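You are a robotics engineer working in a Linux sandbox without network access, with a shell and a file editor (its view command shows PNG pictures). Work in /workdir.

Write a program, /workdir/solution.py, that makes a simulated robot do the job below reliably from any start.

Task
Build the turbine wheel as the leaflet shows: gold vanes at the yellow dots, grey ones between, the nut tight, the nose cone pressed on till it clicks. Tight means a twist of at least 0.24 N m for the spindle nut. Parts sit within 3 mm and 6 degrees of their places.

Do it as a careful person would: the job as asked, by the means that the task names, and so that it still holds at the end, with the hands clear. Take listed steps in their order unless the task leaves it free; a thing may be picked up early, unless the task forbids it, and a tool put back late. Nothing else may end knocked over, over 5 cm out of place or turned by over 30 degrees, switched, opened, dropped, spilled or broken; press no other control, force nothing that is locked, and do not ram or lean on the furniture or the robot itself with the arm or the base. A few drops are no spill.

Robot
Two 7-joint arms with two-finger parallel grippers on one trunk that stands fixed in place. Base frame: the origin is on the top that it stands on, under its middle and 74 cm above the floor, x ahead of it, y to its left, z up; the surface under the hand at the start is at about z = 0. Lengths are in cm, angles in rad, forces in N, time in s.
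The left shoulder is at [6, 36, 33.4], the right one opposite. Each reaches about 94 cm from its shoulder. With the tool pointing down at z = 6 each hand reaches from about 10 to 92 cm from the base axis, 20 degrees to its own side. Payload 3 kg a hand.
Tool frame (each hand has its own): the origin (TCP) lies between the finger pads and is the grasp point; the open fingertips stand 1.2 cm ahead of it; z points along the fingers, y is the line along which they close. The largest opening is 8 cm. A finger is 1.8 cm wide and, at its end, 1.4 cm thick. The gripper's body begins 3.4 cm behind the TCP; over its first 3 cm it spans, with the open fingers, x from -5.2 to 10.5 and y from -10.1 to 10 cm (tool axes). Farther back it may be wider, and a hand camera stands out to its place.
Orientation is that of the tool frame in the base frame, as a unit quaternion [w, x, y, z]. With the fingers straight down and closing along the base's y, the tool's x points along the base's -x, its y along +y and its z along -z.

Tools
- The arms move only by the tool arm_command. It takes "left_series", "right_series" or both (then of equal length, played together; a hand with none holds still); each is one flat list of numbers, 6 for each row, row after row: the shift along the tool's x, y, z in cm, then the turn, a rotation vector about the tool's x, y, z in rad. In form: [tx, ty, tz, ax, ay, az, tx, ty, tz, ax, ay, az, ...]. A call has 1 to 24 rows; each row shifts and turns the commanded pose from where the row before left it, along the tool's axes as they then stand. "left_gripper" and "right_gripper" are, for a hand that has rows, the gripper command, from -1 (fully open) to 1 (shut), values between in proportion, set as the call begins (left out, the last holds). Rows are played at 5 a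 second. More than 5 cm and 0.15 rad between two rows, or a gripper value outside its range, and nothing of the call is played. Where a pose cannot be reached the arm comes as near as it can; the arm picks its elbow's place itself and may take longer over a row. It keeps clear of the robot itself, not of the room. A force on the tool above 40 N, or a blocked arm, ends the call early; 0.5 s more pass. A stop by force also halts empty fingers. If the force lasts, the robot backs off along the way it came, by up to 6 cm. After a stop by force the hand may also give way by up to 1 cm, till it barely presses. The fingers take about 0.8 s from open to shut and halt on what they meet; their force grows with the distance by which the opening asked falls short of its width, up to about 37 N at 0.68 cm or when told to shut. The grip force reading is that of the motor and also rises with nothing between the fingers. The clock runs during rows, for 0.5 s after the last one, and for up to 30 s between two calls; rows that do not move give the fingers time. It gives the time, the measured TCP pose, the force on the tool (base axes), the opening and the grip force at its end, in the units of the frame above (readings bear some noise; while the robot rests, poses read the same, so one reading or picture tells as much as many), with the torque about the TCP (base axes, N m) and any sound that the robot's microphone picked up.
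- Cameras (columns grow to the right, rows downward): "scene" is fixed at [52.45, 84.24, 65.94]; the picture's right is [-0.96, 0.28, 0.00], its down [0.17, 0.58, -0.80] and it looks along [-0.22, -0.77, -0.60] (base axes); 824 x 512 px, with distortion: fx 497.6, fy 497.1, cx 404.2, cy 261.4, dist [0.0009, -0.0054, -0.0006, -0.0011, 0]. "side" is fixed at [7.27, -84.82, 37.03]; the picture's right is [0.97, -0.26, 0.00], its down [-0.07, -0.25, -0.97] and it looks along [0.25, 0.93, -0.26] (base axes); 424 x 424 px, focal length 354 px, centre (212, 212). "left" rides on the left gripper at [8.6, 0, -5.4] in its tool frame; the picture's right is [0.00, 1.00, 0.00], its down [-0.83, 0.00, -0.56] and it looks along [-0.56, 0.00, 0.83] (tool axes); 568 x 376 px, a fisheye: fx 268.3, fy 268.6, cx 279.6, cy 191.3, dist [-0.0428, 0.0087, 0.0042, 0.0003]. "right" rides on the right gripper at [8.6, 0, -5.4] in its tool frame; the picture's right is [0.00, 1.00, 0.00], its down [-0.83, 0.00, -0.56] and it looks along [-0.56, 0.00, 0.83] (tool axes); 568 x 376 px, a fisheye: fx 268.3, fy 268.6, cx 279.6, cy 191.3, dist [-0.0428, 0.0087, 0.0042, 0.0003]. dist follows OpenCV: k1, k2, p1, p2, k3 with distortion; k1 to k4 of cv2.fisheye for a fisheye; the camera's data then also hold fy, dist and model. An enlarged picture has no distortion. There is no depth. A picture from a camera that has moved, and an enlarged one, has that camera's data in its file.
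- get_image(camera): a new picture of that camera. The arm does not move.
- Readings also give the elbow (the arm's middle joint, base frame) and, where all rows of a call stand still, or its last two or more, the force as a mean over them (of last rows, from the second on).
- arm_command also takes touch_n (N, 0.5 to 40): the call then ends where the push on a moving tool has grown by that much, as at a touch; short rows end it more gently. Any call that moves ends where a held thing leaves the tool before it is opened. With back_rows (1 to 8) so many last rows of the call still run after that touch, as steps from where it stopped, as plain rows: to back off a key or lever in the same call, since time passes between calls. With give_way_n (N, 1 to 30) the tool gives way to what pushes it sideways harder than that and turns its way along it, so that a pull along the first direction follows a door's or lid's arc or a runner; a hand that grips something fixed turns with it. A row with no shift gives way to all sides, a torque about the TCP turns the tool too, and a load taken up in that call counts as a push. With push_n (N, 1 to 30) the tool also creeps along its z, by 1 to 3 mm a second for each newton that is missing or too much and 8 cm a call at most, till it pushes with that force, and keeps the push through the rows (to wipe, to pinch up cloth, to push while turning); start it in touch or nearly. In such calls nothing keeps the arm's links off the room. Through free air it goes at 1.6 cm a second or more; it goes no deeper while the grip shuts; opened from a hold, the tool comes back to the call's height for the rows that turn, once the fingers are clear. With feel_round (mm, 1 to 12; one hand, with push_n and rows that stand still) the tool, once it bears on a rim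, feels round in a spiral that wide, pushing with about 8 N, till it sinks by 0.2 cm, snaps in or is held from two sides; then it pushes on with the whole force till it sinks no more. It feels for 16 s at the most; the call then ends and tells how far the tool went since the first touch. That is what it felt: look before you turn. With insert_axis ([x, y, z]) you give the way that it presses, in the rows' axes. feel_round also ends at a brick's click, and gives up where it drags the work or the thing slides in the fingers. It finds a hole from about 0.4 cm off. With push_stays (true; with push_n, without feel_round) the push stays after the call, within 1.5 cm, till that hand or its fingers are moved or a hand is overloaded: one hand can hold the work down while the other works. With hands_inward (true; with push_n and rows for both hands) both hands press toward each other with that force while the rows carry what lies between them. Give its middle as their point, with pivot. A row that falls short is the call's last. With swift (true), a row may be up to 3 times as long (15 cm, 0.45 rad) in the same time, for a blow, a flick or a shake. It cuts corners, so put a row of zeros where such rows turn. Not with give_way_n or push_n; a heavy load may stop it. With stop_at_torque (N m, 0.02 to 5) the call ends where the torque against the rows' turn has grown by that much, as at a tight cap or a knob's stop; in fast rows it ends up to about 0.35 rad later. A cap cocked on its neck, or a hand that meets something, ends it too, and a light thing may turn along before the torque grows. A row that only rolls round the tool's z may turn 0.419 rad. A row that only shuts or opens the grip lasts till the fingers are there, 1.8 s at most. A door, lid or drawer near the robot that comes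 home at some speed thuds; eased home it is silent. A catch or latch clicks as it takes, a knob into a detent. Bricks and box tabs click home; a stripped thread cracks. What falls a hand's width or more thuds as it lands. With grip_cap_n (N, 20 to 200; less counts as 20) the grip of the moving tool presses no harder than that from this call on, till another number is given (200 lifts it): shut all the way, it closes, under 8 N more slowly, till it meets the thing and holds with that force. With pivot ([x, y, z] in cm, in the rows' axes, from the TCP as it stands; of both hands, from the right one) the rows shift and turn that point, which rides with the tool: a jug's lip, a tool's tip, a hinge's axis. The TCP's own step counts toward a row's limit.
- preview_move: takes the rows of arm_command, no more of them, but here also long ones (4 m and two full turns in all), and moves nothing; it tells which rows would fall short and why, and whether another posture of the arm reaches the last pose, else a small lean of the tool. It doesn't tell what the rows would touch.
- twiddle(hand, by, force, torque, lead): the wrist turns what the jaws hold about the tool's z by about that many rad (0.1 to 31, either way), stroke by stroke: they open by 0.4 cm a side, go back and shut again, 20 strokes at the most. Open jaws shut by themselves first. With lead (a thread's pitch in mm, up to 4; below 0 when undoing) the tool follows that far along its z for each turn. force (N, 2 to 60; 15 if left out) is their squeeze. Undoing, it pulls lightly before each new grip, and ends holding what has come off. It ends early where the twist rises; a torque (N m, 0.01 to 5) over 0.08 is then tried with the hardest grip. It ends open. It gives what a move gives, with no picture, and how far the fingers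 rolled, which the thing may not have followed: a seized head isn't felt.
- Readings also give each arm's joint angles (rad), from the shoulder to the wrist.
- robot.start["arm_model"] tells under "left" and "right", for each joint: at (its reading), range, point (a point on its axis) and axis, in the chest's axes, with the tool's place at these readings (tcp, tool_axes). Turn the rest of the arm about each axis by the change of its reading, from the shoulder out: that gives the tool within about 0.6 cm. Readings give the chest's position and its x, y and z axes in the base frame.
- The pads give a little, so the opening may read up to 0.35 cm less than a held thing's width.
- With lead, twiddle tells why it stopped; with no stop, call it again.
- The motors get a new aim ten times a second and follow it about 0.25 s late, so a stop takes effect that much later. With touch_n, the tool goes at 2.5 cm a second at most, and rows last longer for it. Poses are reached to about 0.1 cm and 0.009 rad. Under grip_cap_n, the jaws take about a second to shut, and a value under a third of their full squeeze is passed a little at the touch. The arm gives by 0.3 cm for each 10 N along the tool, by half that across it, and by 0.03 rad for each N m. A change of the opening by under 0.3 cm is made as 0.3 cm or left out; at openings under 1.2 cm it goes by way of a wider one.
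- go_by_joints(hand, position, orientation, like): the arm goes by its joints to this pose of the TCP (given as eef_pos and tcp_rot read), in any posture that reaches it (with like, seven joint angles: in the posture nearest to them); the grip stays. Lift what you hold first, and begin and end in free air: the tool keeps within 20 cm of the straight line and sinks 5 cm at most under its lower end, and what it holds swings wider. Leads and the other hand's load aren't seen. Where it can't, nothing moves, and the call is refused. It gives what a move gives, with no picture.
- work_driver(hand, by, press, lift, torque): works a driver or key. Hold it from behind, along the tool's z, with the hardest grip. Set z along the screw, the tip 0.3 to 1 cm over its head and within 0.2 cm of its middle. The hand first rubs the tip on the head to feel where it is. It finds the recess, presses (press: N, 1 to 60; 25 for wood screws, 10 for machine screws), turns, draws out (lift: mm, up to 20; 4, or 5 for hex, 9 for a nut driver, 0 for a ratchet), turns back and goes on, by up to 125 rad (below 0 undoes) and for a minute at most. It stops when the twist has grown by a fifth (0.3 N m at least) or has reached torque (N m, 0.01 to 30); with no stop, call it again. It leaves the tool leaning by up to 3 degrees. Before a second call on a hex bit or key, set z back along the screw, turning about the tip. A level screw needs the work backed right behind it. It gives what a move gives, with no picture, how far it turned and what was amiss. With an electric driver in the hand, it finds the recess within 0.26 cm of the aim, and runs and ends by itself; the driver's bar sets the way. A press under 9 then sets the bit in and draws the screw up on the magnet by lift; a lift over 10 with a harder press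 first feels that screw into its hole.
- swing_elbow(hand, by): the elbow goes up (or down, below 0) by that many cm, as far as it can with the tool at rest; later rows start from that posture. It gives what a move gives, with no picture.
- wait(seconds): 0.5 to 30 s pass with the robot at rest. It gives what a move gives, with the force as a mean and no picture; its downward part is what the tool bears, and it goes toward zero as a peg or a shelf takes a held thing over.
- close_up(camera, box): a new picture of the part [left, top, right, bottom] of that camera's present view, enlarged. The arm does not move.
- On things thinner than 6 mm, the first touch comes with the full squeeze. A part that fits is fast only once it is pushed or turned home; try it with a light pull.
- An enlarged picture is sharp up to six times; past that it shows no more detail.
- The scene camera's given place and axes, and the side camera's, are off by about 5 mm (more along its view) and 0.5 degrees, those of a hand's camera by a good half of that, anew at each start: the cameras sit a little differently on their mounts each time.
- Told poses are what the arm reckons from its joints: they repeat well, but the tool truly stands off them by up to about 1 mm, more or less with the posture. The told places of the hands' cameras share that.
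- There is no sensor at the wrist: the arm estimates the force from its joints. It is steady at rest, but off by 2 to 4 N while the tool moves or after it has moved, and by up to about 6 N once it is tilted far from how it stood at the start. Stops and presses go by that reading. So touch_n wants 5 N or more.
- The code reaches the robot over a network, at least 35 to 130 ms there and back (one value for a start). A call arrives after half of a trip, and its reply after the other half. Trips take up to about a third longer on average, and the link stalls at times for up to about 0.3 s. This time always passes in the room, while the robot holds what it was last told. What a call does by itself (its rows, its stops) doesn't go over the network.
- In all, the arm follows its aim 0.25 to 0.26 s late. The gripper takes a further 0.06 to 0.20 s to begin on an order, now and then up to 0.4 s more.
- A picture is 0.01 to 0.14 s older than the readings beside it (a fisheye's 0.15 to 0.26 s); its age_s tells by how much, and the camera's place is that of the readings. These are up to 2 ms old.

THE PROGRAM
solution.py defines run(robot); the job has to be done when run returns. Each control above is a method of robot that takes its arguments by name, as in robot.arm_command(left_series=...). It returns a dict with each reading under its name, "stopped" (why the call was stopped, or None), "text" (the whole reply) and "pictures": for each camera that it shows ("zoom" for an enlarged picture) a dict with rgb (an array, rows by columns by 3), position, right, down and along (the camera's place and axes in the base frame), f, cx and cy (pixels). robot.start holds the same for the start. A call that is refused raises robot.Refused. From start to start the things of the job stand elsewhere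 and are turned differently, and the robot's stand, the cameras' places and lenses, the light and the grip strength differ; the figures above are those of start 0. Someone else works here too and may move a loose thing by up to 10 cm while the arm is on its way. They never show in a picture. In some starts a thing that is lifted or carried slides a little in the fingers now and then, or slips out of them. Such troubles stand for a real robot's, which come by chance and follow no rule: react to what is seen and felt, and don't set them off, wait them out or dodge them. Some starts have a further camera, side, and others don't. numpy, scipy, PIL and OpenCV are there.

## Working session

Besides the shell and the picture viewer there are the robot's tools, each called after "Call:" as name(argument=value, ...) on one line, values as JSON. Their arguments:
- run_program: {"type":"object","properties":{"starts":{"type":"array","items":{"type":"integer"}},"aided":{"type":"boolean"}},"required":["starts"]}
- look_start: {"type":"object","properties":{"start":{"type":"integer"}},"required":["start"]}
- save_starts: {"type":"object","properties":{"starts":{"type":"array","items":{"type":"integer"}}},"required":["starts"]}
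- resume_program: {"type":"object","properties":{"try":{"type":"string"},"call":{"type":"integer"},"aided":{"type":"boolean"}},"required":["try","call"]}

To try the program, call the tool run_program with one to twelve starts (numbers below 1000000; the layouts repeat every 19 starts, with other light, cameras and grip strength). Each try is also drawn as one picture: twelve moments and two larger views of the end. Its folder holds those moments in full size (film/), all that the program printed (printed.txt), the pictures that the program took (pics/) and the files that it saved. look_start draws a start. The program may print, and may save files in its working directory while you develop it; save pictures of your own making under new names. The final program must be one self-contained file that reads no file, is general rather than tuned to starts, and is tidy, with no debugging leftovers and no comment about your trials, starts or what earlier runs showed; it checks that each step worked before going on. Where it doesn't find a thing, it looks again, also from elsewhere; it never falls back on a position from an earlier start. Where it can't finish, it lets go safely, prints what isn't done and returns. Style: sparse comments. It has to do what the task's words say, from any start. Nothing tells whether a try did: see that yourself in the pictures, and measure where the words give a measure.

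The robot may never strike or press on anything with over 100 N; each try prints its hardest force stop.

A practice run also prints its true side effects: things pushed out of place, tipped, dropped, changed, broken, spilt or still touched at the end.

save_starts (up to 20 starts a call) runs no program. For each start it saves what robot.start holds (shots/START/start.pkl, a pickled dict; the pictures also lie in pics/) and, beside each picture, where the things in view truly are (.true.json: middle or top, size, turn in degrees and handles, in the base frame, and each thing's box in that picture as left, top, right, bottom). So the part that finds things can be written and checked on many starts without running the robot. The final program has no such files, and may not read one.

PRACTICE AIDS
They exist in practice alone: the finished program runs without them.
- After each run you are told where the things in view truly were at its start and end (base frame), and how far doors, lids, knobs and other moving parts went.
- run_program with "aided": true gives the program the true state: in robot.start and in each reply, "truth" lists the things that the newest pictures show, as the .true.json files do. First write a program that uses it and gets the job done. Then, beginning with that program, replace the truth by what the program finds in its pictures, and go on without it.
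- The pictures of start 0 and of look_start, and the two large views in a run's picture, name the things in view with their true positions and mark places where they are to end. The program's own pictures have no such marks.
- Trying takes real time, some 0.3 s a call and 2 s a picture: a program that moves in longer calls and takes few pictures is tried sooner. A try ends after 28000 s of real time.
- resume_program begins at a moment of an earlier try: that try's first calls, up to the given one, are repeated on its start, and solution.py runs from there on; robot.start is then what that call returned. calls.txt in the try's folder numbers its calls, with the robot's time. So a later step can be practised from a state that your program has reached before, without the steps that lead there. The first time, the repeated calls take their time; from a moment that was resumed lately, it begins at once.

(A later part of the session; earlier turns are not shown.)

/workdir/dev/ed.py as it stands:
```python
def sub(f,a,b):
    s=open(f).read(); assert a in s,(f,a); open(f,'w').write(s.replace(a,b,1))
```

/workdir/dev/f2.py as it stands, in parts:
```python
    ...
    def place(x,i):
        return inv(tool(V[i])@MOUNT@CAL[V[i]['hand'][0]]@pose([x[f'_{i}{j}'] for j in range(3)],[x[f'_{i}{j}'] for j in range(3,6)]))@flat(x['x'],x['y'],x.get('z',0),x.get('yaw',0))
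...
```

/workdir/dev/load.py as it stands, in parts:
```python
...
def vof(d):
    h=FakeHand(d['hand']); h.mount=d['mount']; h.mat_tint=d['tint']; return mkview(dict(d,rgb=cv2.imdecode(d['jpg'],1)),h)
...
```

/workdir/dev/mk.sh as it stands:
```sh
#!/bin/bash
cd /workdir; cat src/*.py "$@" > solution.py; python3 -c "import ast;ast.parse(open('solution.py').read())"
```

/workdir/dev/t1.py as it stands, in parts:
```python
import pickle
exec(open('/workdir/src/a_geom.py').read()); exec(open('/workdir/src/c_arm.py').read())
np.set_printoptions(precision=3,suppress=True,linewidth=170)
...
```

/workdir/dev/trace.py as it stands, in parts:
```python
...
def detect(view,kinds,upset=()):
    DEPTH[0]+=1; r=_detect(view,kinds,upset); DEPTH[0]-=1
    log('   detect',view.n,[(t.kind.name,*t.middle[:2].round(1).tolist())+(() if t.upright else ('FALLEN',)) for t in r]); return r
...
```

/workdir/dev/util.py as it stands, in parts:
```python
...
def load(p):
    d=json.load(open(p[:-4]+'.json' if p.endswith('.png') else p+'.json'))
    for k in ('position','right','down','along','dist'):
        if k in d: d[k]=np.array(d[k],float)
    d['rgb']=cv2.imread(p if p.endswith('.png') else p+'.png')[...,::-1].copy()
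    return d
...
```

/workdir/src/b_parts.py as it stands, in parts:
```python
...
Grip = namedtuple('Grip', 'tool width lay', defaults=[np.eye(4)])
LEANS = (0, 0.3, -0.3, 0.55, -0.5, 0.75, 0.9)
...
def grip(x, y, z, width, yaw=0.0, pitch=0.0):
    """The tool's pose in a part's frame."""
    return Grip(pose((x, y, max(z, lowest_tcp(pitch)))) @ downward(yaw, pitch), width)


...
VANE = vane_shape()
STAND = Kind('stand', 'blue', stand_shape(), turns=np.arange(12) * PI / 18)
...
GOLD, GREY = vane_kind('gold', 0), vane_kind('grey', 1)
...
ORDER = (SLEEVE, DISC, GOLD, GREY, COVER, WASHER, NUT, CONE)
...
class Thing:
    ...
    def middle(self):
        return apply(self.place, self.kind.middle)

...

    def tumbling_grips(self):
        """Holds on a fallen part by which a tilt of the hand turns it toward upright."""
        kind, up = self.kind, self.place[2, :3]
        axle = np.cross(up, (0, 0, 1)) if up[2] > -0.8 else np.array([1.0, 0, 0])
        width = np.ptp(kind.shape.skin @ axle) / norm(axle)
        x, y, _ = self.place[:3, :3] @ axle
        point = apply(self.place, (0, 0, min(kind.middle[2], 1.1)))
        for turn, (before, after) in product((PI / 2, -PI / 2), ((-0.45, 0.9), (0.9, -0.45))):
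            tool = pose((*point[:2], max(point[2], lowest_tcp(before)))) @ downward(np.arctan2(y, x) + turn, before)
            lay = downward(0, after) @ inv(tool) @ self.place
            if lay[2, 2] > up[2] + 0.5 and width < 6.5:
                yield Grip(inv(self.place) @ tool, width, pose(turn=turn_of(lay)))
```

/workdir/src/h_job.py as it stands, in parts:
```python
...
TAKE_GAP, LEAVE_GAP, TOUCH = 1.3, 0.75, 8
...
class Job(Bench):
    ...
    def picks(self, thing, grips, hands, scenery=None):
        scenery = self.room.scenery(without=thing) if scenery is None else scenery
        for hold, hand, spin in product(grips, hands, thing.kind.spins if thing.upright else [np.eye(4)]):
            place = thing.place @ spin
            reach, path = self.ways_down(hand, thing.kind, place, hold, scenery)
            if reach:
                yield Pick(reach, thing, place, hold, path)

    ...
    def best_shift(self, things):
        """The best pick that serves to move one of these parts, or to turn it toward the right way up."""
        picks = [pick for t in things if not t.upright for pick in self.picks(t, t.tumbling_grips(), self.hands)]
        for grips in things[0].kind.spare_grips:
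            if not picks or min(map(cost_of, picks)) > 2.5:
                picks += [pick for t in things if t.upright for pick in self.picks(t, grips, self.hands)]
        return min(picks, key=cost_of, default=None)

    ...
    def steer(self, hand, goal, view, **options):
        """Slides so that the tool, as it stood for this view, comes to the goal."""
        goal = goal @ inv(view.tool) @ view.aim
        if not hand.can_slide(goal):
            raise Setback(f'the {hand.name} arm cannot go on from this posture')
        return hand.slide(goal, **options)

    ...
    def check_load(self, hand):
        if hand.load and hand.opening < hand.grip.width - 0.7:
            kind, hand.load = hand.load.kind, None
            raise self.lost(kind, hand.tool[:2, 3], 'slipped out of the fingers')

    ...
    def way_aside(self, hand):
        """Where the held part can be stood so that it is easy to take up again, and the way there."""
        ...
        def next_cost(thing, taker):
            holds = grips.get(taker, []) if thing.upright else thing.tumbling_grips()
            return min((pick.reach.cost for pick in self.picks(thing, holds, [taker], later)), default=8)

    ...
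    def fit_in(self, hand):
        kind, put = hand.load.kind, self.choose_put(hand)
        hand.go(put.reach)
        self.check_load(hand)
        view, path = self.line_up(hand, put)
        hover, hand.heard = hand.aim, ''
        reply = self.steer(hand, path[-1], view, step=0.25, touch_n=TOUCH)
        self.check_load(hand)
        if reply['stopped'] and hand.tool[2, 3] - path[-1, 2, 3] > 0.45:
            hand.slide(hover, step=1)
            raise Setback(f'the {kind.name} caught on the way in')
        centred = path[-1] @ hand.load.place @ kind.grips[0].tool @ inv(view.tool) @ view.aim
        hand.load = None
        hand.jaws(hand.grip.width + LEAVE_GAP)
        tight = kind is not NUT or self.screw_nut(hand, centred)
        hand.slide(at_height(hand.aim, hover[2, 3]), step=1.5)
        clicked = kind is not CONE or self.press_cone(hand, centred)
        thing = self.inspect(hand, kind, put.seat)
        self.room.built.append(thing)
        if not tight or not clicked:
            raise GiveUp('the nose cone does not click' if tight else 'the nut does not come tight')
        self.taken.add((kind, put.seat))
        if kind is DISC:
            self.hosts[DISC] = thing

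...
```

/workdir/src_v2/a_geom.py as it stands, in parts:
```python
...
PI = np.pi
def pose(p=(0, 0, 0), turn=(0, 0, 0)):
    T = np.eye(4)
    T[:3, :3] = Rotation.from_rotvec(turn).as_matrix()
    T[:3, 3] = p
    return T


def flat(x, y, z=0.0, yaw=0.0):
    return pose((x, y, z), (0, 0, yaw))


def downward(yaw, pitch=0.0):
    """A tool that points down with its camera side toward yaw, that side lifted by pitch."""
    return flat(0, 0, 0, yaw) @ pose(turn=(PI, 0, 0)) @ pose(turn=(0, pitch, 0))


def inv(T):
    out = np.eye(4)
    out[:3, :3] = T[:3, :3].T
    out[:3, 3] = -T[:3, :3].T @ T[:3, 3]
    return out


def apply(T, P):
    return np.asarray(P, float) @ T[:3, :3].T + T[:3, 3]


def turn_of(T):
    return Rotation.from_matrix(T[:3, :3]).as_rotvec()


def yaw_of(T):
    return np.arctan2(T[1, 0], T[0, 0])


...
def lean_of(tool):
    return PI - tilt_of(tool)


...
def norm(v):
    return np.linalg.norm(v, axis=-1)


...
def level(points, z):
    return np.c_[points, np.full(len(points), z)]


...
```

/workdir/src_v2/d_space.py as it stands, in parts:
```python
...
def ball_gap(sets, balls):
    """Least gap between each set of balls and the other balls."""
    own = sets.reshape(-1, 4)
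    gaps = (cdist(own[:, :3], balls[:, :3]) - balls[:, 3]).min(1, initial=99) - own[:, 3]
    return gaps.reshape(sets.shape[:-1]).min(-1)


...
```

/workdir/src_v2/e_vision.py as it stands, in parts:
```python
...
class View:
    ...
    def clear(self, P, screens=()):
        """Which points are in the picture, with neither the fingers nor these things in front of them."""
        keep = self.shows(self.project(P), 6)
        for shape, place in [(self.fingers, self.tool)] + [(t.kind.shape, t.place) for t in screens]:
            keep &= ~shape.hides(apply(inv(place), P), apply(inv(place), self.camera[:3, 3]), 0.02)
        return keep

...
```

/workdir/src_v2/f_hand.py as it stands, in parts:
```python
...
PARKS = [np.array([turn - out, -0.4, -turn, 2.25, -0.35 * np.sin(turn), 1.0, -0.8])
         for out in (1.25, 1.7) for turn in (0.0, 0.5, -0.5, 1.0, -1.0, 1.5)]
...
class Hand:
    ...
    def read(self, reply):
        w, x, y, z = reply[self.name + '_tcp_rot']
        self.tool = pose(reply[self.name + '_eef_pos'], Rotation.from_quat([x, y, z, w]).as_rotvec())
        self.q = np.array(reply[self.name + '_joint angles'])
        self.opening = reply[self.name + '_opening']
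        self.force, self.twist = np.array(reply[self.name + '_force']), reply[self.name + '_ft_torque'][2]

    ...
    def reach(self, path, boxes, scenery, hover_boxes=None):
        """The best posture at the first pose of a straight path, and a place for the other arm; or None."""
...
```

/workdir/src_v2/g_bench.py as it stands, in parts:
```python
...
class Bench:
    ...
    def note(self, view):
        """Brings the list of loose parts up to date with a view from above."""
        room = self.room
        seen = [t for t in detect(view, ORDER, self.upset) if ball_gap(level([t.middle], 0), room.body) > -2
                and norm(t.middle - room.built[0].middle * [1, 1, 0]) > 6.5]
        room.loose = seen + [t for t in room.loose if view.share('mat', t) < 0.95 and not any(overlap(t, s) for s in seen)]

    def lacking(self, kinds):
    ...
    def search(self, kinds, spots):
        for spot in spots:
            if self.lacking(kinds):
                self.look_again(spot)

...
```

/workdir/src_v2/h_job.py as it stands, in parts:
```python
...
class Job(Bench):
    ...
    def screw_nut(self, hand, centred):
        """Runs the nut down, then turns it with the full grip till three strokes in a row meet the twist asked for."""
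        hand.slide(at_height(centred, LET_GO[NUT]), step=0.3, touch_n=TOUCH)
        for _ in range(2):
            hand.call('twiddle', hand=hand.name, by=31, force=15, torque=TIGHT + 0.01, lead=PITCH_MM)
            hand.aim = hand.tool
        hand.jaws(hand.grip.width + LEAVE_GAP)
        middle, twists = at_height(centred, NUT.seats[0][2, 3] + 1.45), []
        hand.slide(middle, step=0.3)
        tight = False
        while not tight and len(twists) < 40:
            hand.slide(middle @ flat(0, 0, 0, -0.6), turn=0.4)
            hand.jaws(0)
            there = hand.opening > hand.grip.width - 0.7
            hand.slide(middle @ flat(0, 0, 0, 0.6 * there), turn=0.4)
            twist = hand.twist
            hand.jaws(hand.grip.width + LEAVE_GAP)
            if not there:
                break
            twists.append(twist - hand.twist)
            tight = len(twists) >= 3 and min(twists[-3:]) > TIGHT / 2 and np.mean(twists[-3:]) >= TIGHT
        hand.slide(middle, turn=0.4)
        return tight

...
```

```bash
cd /workdir && python3 - <<'EOF'
import re
L=open('runs/033_start33/trace.txt').read().splitlines()
i=next(i for i,l in enumerate(L) if 'finds no way' in l); j=max(k for k in range(i) if L[k].startswith('== take'))
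for l in L[j:j+2]+[l for l in L[j:i] if 'REFUSED' in l][:1]+[l for l in L[j:i] if 'PREVIEW' in l][:1]: print(l.replace('np.float64','')[:420])
print([l.split()[-1] for l in L if l.startswith('== ')][-22:])
L=open('runs/033_start34/trace.txt').read().splitlines()
i=next(i for i,l in enumerate(L) if 'caught' in l)
for l in L[i-14:i+22]:
    if not re.search('wait|go_by|## ',l): print(l.replace('np.float64','')[:150])
for s in (26,30):
    L=open(f'runs/033_start{s}/trace.txt').read().splitlines()
    for i,l in enumerate(L):
        if 'STOP stopped in row 14' in l: print(s,L[i-1][:60],l[:100])
        if 'no free way' in l: print([x[:120] for x in L[i-5:i]])
EOF
```

```text
== take [('gold vane', 'left', array([ 29.234, -13.113]), (0.9), 2.6)] cpu 772
  t=1041 l arm_com {'left_gripper': 0.02499999999999991} -> [23.85 82.25 43.13] F[-0.6 -1.2  0.1] M-0.01 o=3.9 g=0.1  
  REFUSED left go_by_joints it found no way there; nothing moved q [ 1.255 -0.218 -0.632  2.428 -0.799  1.141 -0.391] to [ 1.933  0.652 -0.42   2.023 -0.755  0.971 -0.7  ] [ 20.12  -16.675   7.26 ]
  PREVIEW left q [ 1.845  0.55  -0.442  2.068 -0.754  1.    -0.661] goal [ 20.12  -16.675   7.26 ] left hand would fall short: row 4 (row 4: the arm would meet the robot's body; short by 1.4 cm and 0.035 rad; no clear posture reaches the last pose from here; it does with the tool turned by [-0.157, -0.052, -0.209] rad about the base axes)
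['51', '53', '58', '69', '75', '105', '110', '151', '271', '432', '571', '669', '772', '773', '875', '875', '971', '971', '1071', '1071', '1172', '1176']
  t=1069 r arm_com {'touch_n': 8} -> [ 39.56 -13.5    1.35] F[-0.1  2.9  0.1] M0.14 o=5.75 g=0.1  
  t=1071 r arm_com {'right_gripper': 1.0} -> [ 39.55 -13.5    1.35] F[-0.2  3.   0.1] M0.14 o=4.32 g=41.1  
  t=1073 r arm_com {} -> [ 39.51 -13.53   9.32] F[ 1.4  2.6 -2.4] M-0.07 o=4.32 g=40.9  
== fit_in ['right'] cpu 84
  go right cost 0.66 q [ 0.728  0.589  0.499  1.729 -0.343  0.912 -2.825] park [10]
 view 85 f=445 tool-aim [-0.004  0.022  0.02   0.001  0.001  0.   ]
   fit washer score 0.81 off [-0.08  -0.016 -0.029  0.001 -0.004 -0.   ]
   locate washer score 0.81 off [-0.088 -0.016 -0.036  0.001 -0.002 -0.   ]
   fit stand score 0.77 off [-0.017  0.028  0.007 -0.    -0.    -0.   ]
  t=1078 r arm_com {} -> [32.49 25.18 17.6 ] F[ 0.6  1.2 -5. ] M-0.1 o=4.32 g=40.9  
  t=1082 r arm_com {'touch_n': 8} -> [32.46 25.13 13.51] F[-0.6  1.3 -0.1] M0.11 o=4.32 g=40.4 STOP stopped in row 18 (right hand): the force on the t
  t=1083 r arm_com {} -> [32.47 25.11 17.66] F[-0.9  1.9 -1.8] M-0.15 o=4.32 g=40.7  
!! SETBACK the washer caught on the way in
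== fit_in ['right'] cpu 84
  go right cost 1.07 q [ 0.874  0.553  0.328  1.735 -0.219  0.89  -2.375] park [5]
 view 86 f=416 tool-aim [ 0.004  0.008 -0.01  -0.     0.001  0.003]
   fit washer score 0.77 off [ 0.008  0.001  0.008 -0.002  0.001 -0.   ]
   locate washer score 0.77 off [ 0.01   0.002  0.009 -0.002  0.    -0.   ]
   fit stand score 0.79 off [-0.032  0.012  0.009  0.001  0.    -0.002]
  t=1093 r arm_com {} -> [32.55 25.07 17.54] F[ 0.4  2.7 -1.6] M-0.15 o=4.32 g=41.5  
  t=1098 r arm_com {'touch_n': 8} -> [32.47 25.08 11.53] F[ 3.   2.4 -1.5] M0.1 o=4.32 g=41.0  
  t=1100 r arm_com {'right_gripper': -0.2875000000000001} -> [32.47 25.09 11.55] F[ 2.9  2.4 -0.7] M0.13 o=5.1 g=0.0  
  t=1101 r arm_com {} -> [32.48 25.09 17.59] F[ 1.3  1.4 -0.1] M-0.08 o=5.1 g=0.0  
== inspect ['right', 'washer'] cpu 85
  t=1103 r arm_com {'right_gripper': -1.0} -> [32.49 25.09 17.58] F[ 1.4  1.4 -0.1] M-0.08 o=7.99 g=0.1  
 view 87 f=420 tool-aim [-0.055  0.018 -0.026 -0.     0.007  0.001]
   fit stand score 0.71 off [-0.032  0.025  0.005  0.     0.001  0.001]
   locate washer score 0.83 off [-0.023 -0.019  0.004  0.008 -0.006  0.   ]
== fetch ['washer'] cpu 85
26   t=241 l arm_com {} -> [40.02 46.04  5.45] F[ 0.3 -0.5 -1.9   t=245 l arm_com {'touch_n': 8} -> [39.97 46.01  1.41] F[-0.7 -1.1 -1.4] M-0.07 o=5.42 g=34.7 STOP 
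["  t=544 r arm_com {'touch_n': 8} -> [11.85 17.47  1.36] F[0.5 0.1 0. ] M-0.06 o=3.55 g=0.0  ", "  t=545 r arm_com {'right_gripper': 1.0} -> [11.85 17.46  1.36] F[ 0.5 -0.1  0.2] M-0.05 o=2.26 g=35.1  ", '  t=547 r arm_com {} -> [11.77 17.43  9.37] F[-0.9  0.7 -2.1] M-0.22 o=2.26 g=35.0  ', "== set_aside ['right'] cpu 48", '  go right cost 0.67 q [ 1.118  1.017  0.028  1.102 -0.031  1.017  1.15 ] park [5]']
30   t=629 l arm_com {} -> [37.3   1.36  5.75] F[-0.7  0.3 -1.5   t=632 l arm_com {'touch_n': 8} -> [37.35  1.23  2.04] F[-0.8 -0.2 -0.7] M-0.22 o=2.26 g=31.1 STOP 
```

```bash
cd /workdir && python3 - <<'EOF'
exec(open('dev/ed.py').read())
s=open('src/b_parts.py').read(); a=s.index("    def tumbling_grips(")
open('src/b_parts.py','w').write(s[:a]+'''    def spare_grips(self):
        """For a fallen part: the holds by which a tilt of the hand turns it toward upright, then those that only move it."""
        if self.upright:
            return self.kind.spare_grips
        kind, up, tumbles, shifts = self.kind, self.place[2, :3], [], []
        axle = self.place[:3, :3] @ ((1, 0, 0) if kind.shape is VANE or up[2] < -0.8 else np.cross(up, (0, 0, 1)))
        x, y, z = apply(self.place, (0, 0, min(kind.middle[2], 1.1)))
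        frame = inv(self.place) @ flat(x, y, 0, np.arctan2(axle[1], axle[0]))
        holds = [(0, PI / 2)] + [(2.6, 0), (-1.4, 0)] * (kind.shape is VANE)
        for (ahead, yaw), turn, pitch in product(holds, (0, PI), LEANS):
            tool = frame @ grip(ahead, 0, z, 0, yaw + turn, pitch).tool
            skin = apply(inv(tool), kind.shape.skin)
            width = np.ptp(skin[np.hypot(skin[:, 0], skin[:, 2]) < 1.7, 1]) if ahead else np.ptp(skin[:, 1])
            shifts.append(Grip(tool, width, turned(self.place)))
            for after in (-0.45, 0.9):
                lay = downward(0, after) @ inv(tool)
                if not ahead and abs(after - pitch) > 1.15 and lay[2, 2] > up[2] + 0.5:
                    tumbles.append(Grip(tool, width, turned(lay)))
        return [tumbles, shifts]
''')
sub('src/a_geom.py',"def yaw_of(T):","def turned(T):\n    return pose(turn=turn_of(T))\n\n\ndef yaw_of(T):")
sub('src/h_job.py','''        picks = [pick for t in things if not t.upright for pick in self.picks(t, t.tumbling_grips(), self.hands)]
        for grips in things[0].kind.spare_grips:
            if not picks or min(map(cost_of, picks)) > 2.5:
                picks += [pick for t in things if t.upright for pick in self.picks(t, grips, self.hands)]
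        return min(picks, key=cost_of, default=None)''','''        picks = []
        for rank, thing in product((0, 1), things):
            best = min(map(cost_of, picks), default=np.inf)
            for grips in thing.spare_grips()[rank:rank + 1] if best > (1.5, 2.5)[rank] else ():
                picks += self.picks(thing, grips, self.hands)
        return min(picks, key=cost_of, default=None)''')
sub('src/h_job.py',"thing.tumbling_grips()","thing.spare_grips()[0]")
sub('src/h_job.py','''        reply = self.steer(hand, path[-1], view, step=0.25, touch_n=TOUCH)
        self.check_load(hand)
        if reply['stopped'] and hand.tool[2, 3] - path[-1, 2, 3] > 0.45:
''','''        for _ in range(2):
            reply = self.steer(hand, path[-1], view, step=0.25, touch_n=TOUCH)
            self.check_load(hand)
            if not reply['stopped'] or hand.tool[2, 3] - path[-1, 2, 3] < 0.45:
                break
        else:
''')
sub('src/g_bench.py','''        seen = [t for t in detect(view, ORDER, self.upset) if ball_gap(level([t.middle], 0), room.body) > -2
                and norm(t.middle - room.built[0].middle * [1, 1, 0]) > 6.5]
''','''        seen = [t for t in detect(view, ORDER, self.upset) if ball_gap(level([t.middle], 0), room.body) > -2
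                and norm((t.middle - room.built[0].middle)[:2]) > 6.5
                and view.clear(apply(t.place, t.kind.shape.skin), room.built[1:]).mean() > 0.6]
''')
EOF
cat >> dev/load.py <<'EOF'
def state(run,t):
    import io,zlib
    class Rob:
        class Refused(Exception): pass
    S=pickle.load(open(f'/workdir/runs/{run}/states.pkl','rb')); k=min(S,key=lambda x:abs(x-t))
    C=[Rob(),STAND,*ORDER,*PARKS]+[g for k in ORDER for g in k.grips]
    class U(pickle.Unpickler):
        def persistent_load(s,i): return globals()[i] if isinstance(i,str) else C[i]
    return U(io.BytesIO(zlib.decompress(S[k]))).load()
EOF
cat > /tmp/d3.py <<'EOF'
exec(open('/workdir/dev/load.py').read())
for run,t in (('033_start26',610),('033_start33',545)):
    job=state(run,t); th=[x for x in job.room.loose if x.kind is GOLD]; t0=time.process_time()
    print(run,[(x.middle.round(1),x.upright,[len(g) for g in x.spare_grips()]) for x in th],'leaflet',job.room.leaflet[:22,:2][[0,-1]].round(0).tolist())
    p=job.best_shift(th[:1]); print('  ',p and (p.reach.hand.name,round(p.reach.cost,2),round(lean_of(p.path[-1]),2),p.grip.width,p.grip.lay[2,:3]),time.process_time()-t0)
    if p:
        h=p.reach.hand; h.load,h.grip=Thing(GOLD,inv(p.grip.tool)),p.grip; job.room.loose.remove(p.thing); thing,r,path=job.way_aside(h); print('   ->',thing.middle,thing.upright,r.cost,time.process_time()-t0)
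D=pickle.load(open('runs/033_start33/views.pkl','rb')); job=state('033_start33',545)
for i in range(51,66):
    v=vof(D[i])
    if v.f<600 and not D[i]['fits']: job.room.loose=[]; job.note(v); print(i,[t.middle[:2].round(0).tolist() for t in job.room.loose if t.kind is GOLD],end=' ')
EOF
python3 /tmp/d3.py
```

```text
033_start26 [(array([19.5, 26.9,  1.1]), np.True_, [42, 112])] leaflet [[44.0, -27.0], [49.0, 15.0]]
   ('right', np.float64(1.14), np.float64(0.5), 5.5, array([0., 0., 1.])) 0.495445
   -> [40.    34.     1.085] True 0.611879075453136 0.798830029
033_start33 [(array([54.3, -0.1,  1.2]), np.False_, [4, 42])] leaflet [[59.0, -32.0], [60.0, 10.0]]
   ('left', np.float64(1.24), np.float64(0.3), np.float64(2.1439926444669855), array([ 0.037,  0.999, -0.002])) 1.1492161399999998
   -> [52.    10.     1.262] False 0.3020775954169364 2.3508593399999995
51 [[54.0, -0.0]] 52 [[54.0, -0.0]] 53 [[54.0, -0.0]] 54 [[54.0, -0.0]] 56 [[54.0, -0.0]] 58 [[54.0, -0.0]] 59 [] 60 [[54.0, 0.0]] 61 [[54.0, -0.0]] 62 [[54.0, -0.0]] 63 [[54.0, -0.0]] 64 [[54.0, -0.0]] 65 [[54.0, -0.0]] 
```

```bash
cd /workdir && sed -i "s/(('033_start26',610),('033_start33',545))/(('033_start26',740),)/; /^D=pickle/,\$d" /tmp/d3.py && python3 /tmp/d3.py && OMP_NUM_THREADS=1 python3 dev/plansim.py 13 11 | cut -c1-300 && dev/mk.sh dev/trace.py
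```

```text
033_start26 [(array([38.8, 26.9,  1.2]), np.False_, [4, 42])] leaflet [[44.0, -27.0], [49.0, 15.0]]
   ('right', np.float64(0.75), np.float64(0.0), np.float64(2.1449829681941464), array([ 0.049,  0.999, -0.002])) 0.7830574490000001
   -> [40.    34.     1.271] False 1.174119275404592 1.8140746189999999
13 [32.  5.] ok 27 s 8 shifts  []
11 [32.   25.25] ok 31 s 11 shifts  [put disc l lean 0.0 c3.4] [put grey vane l lean 0.0 c4.5] []
```

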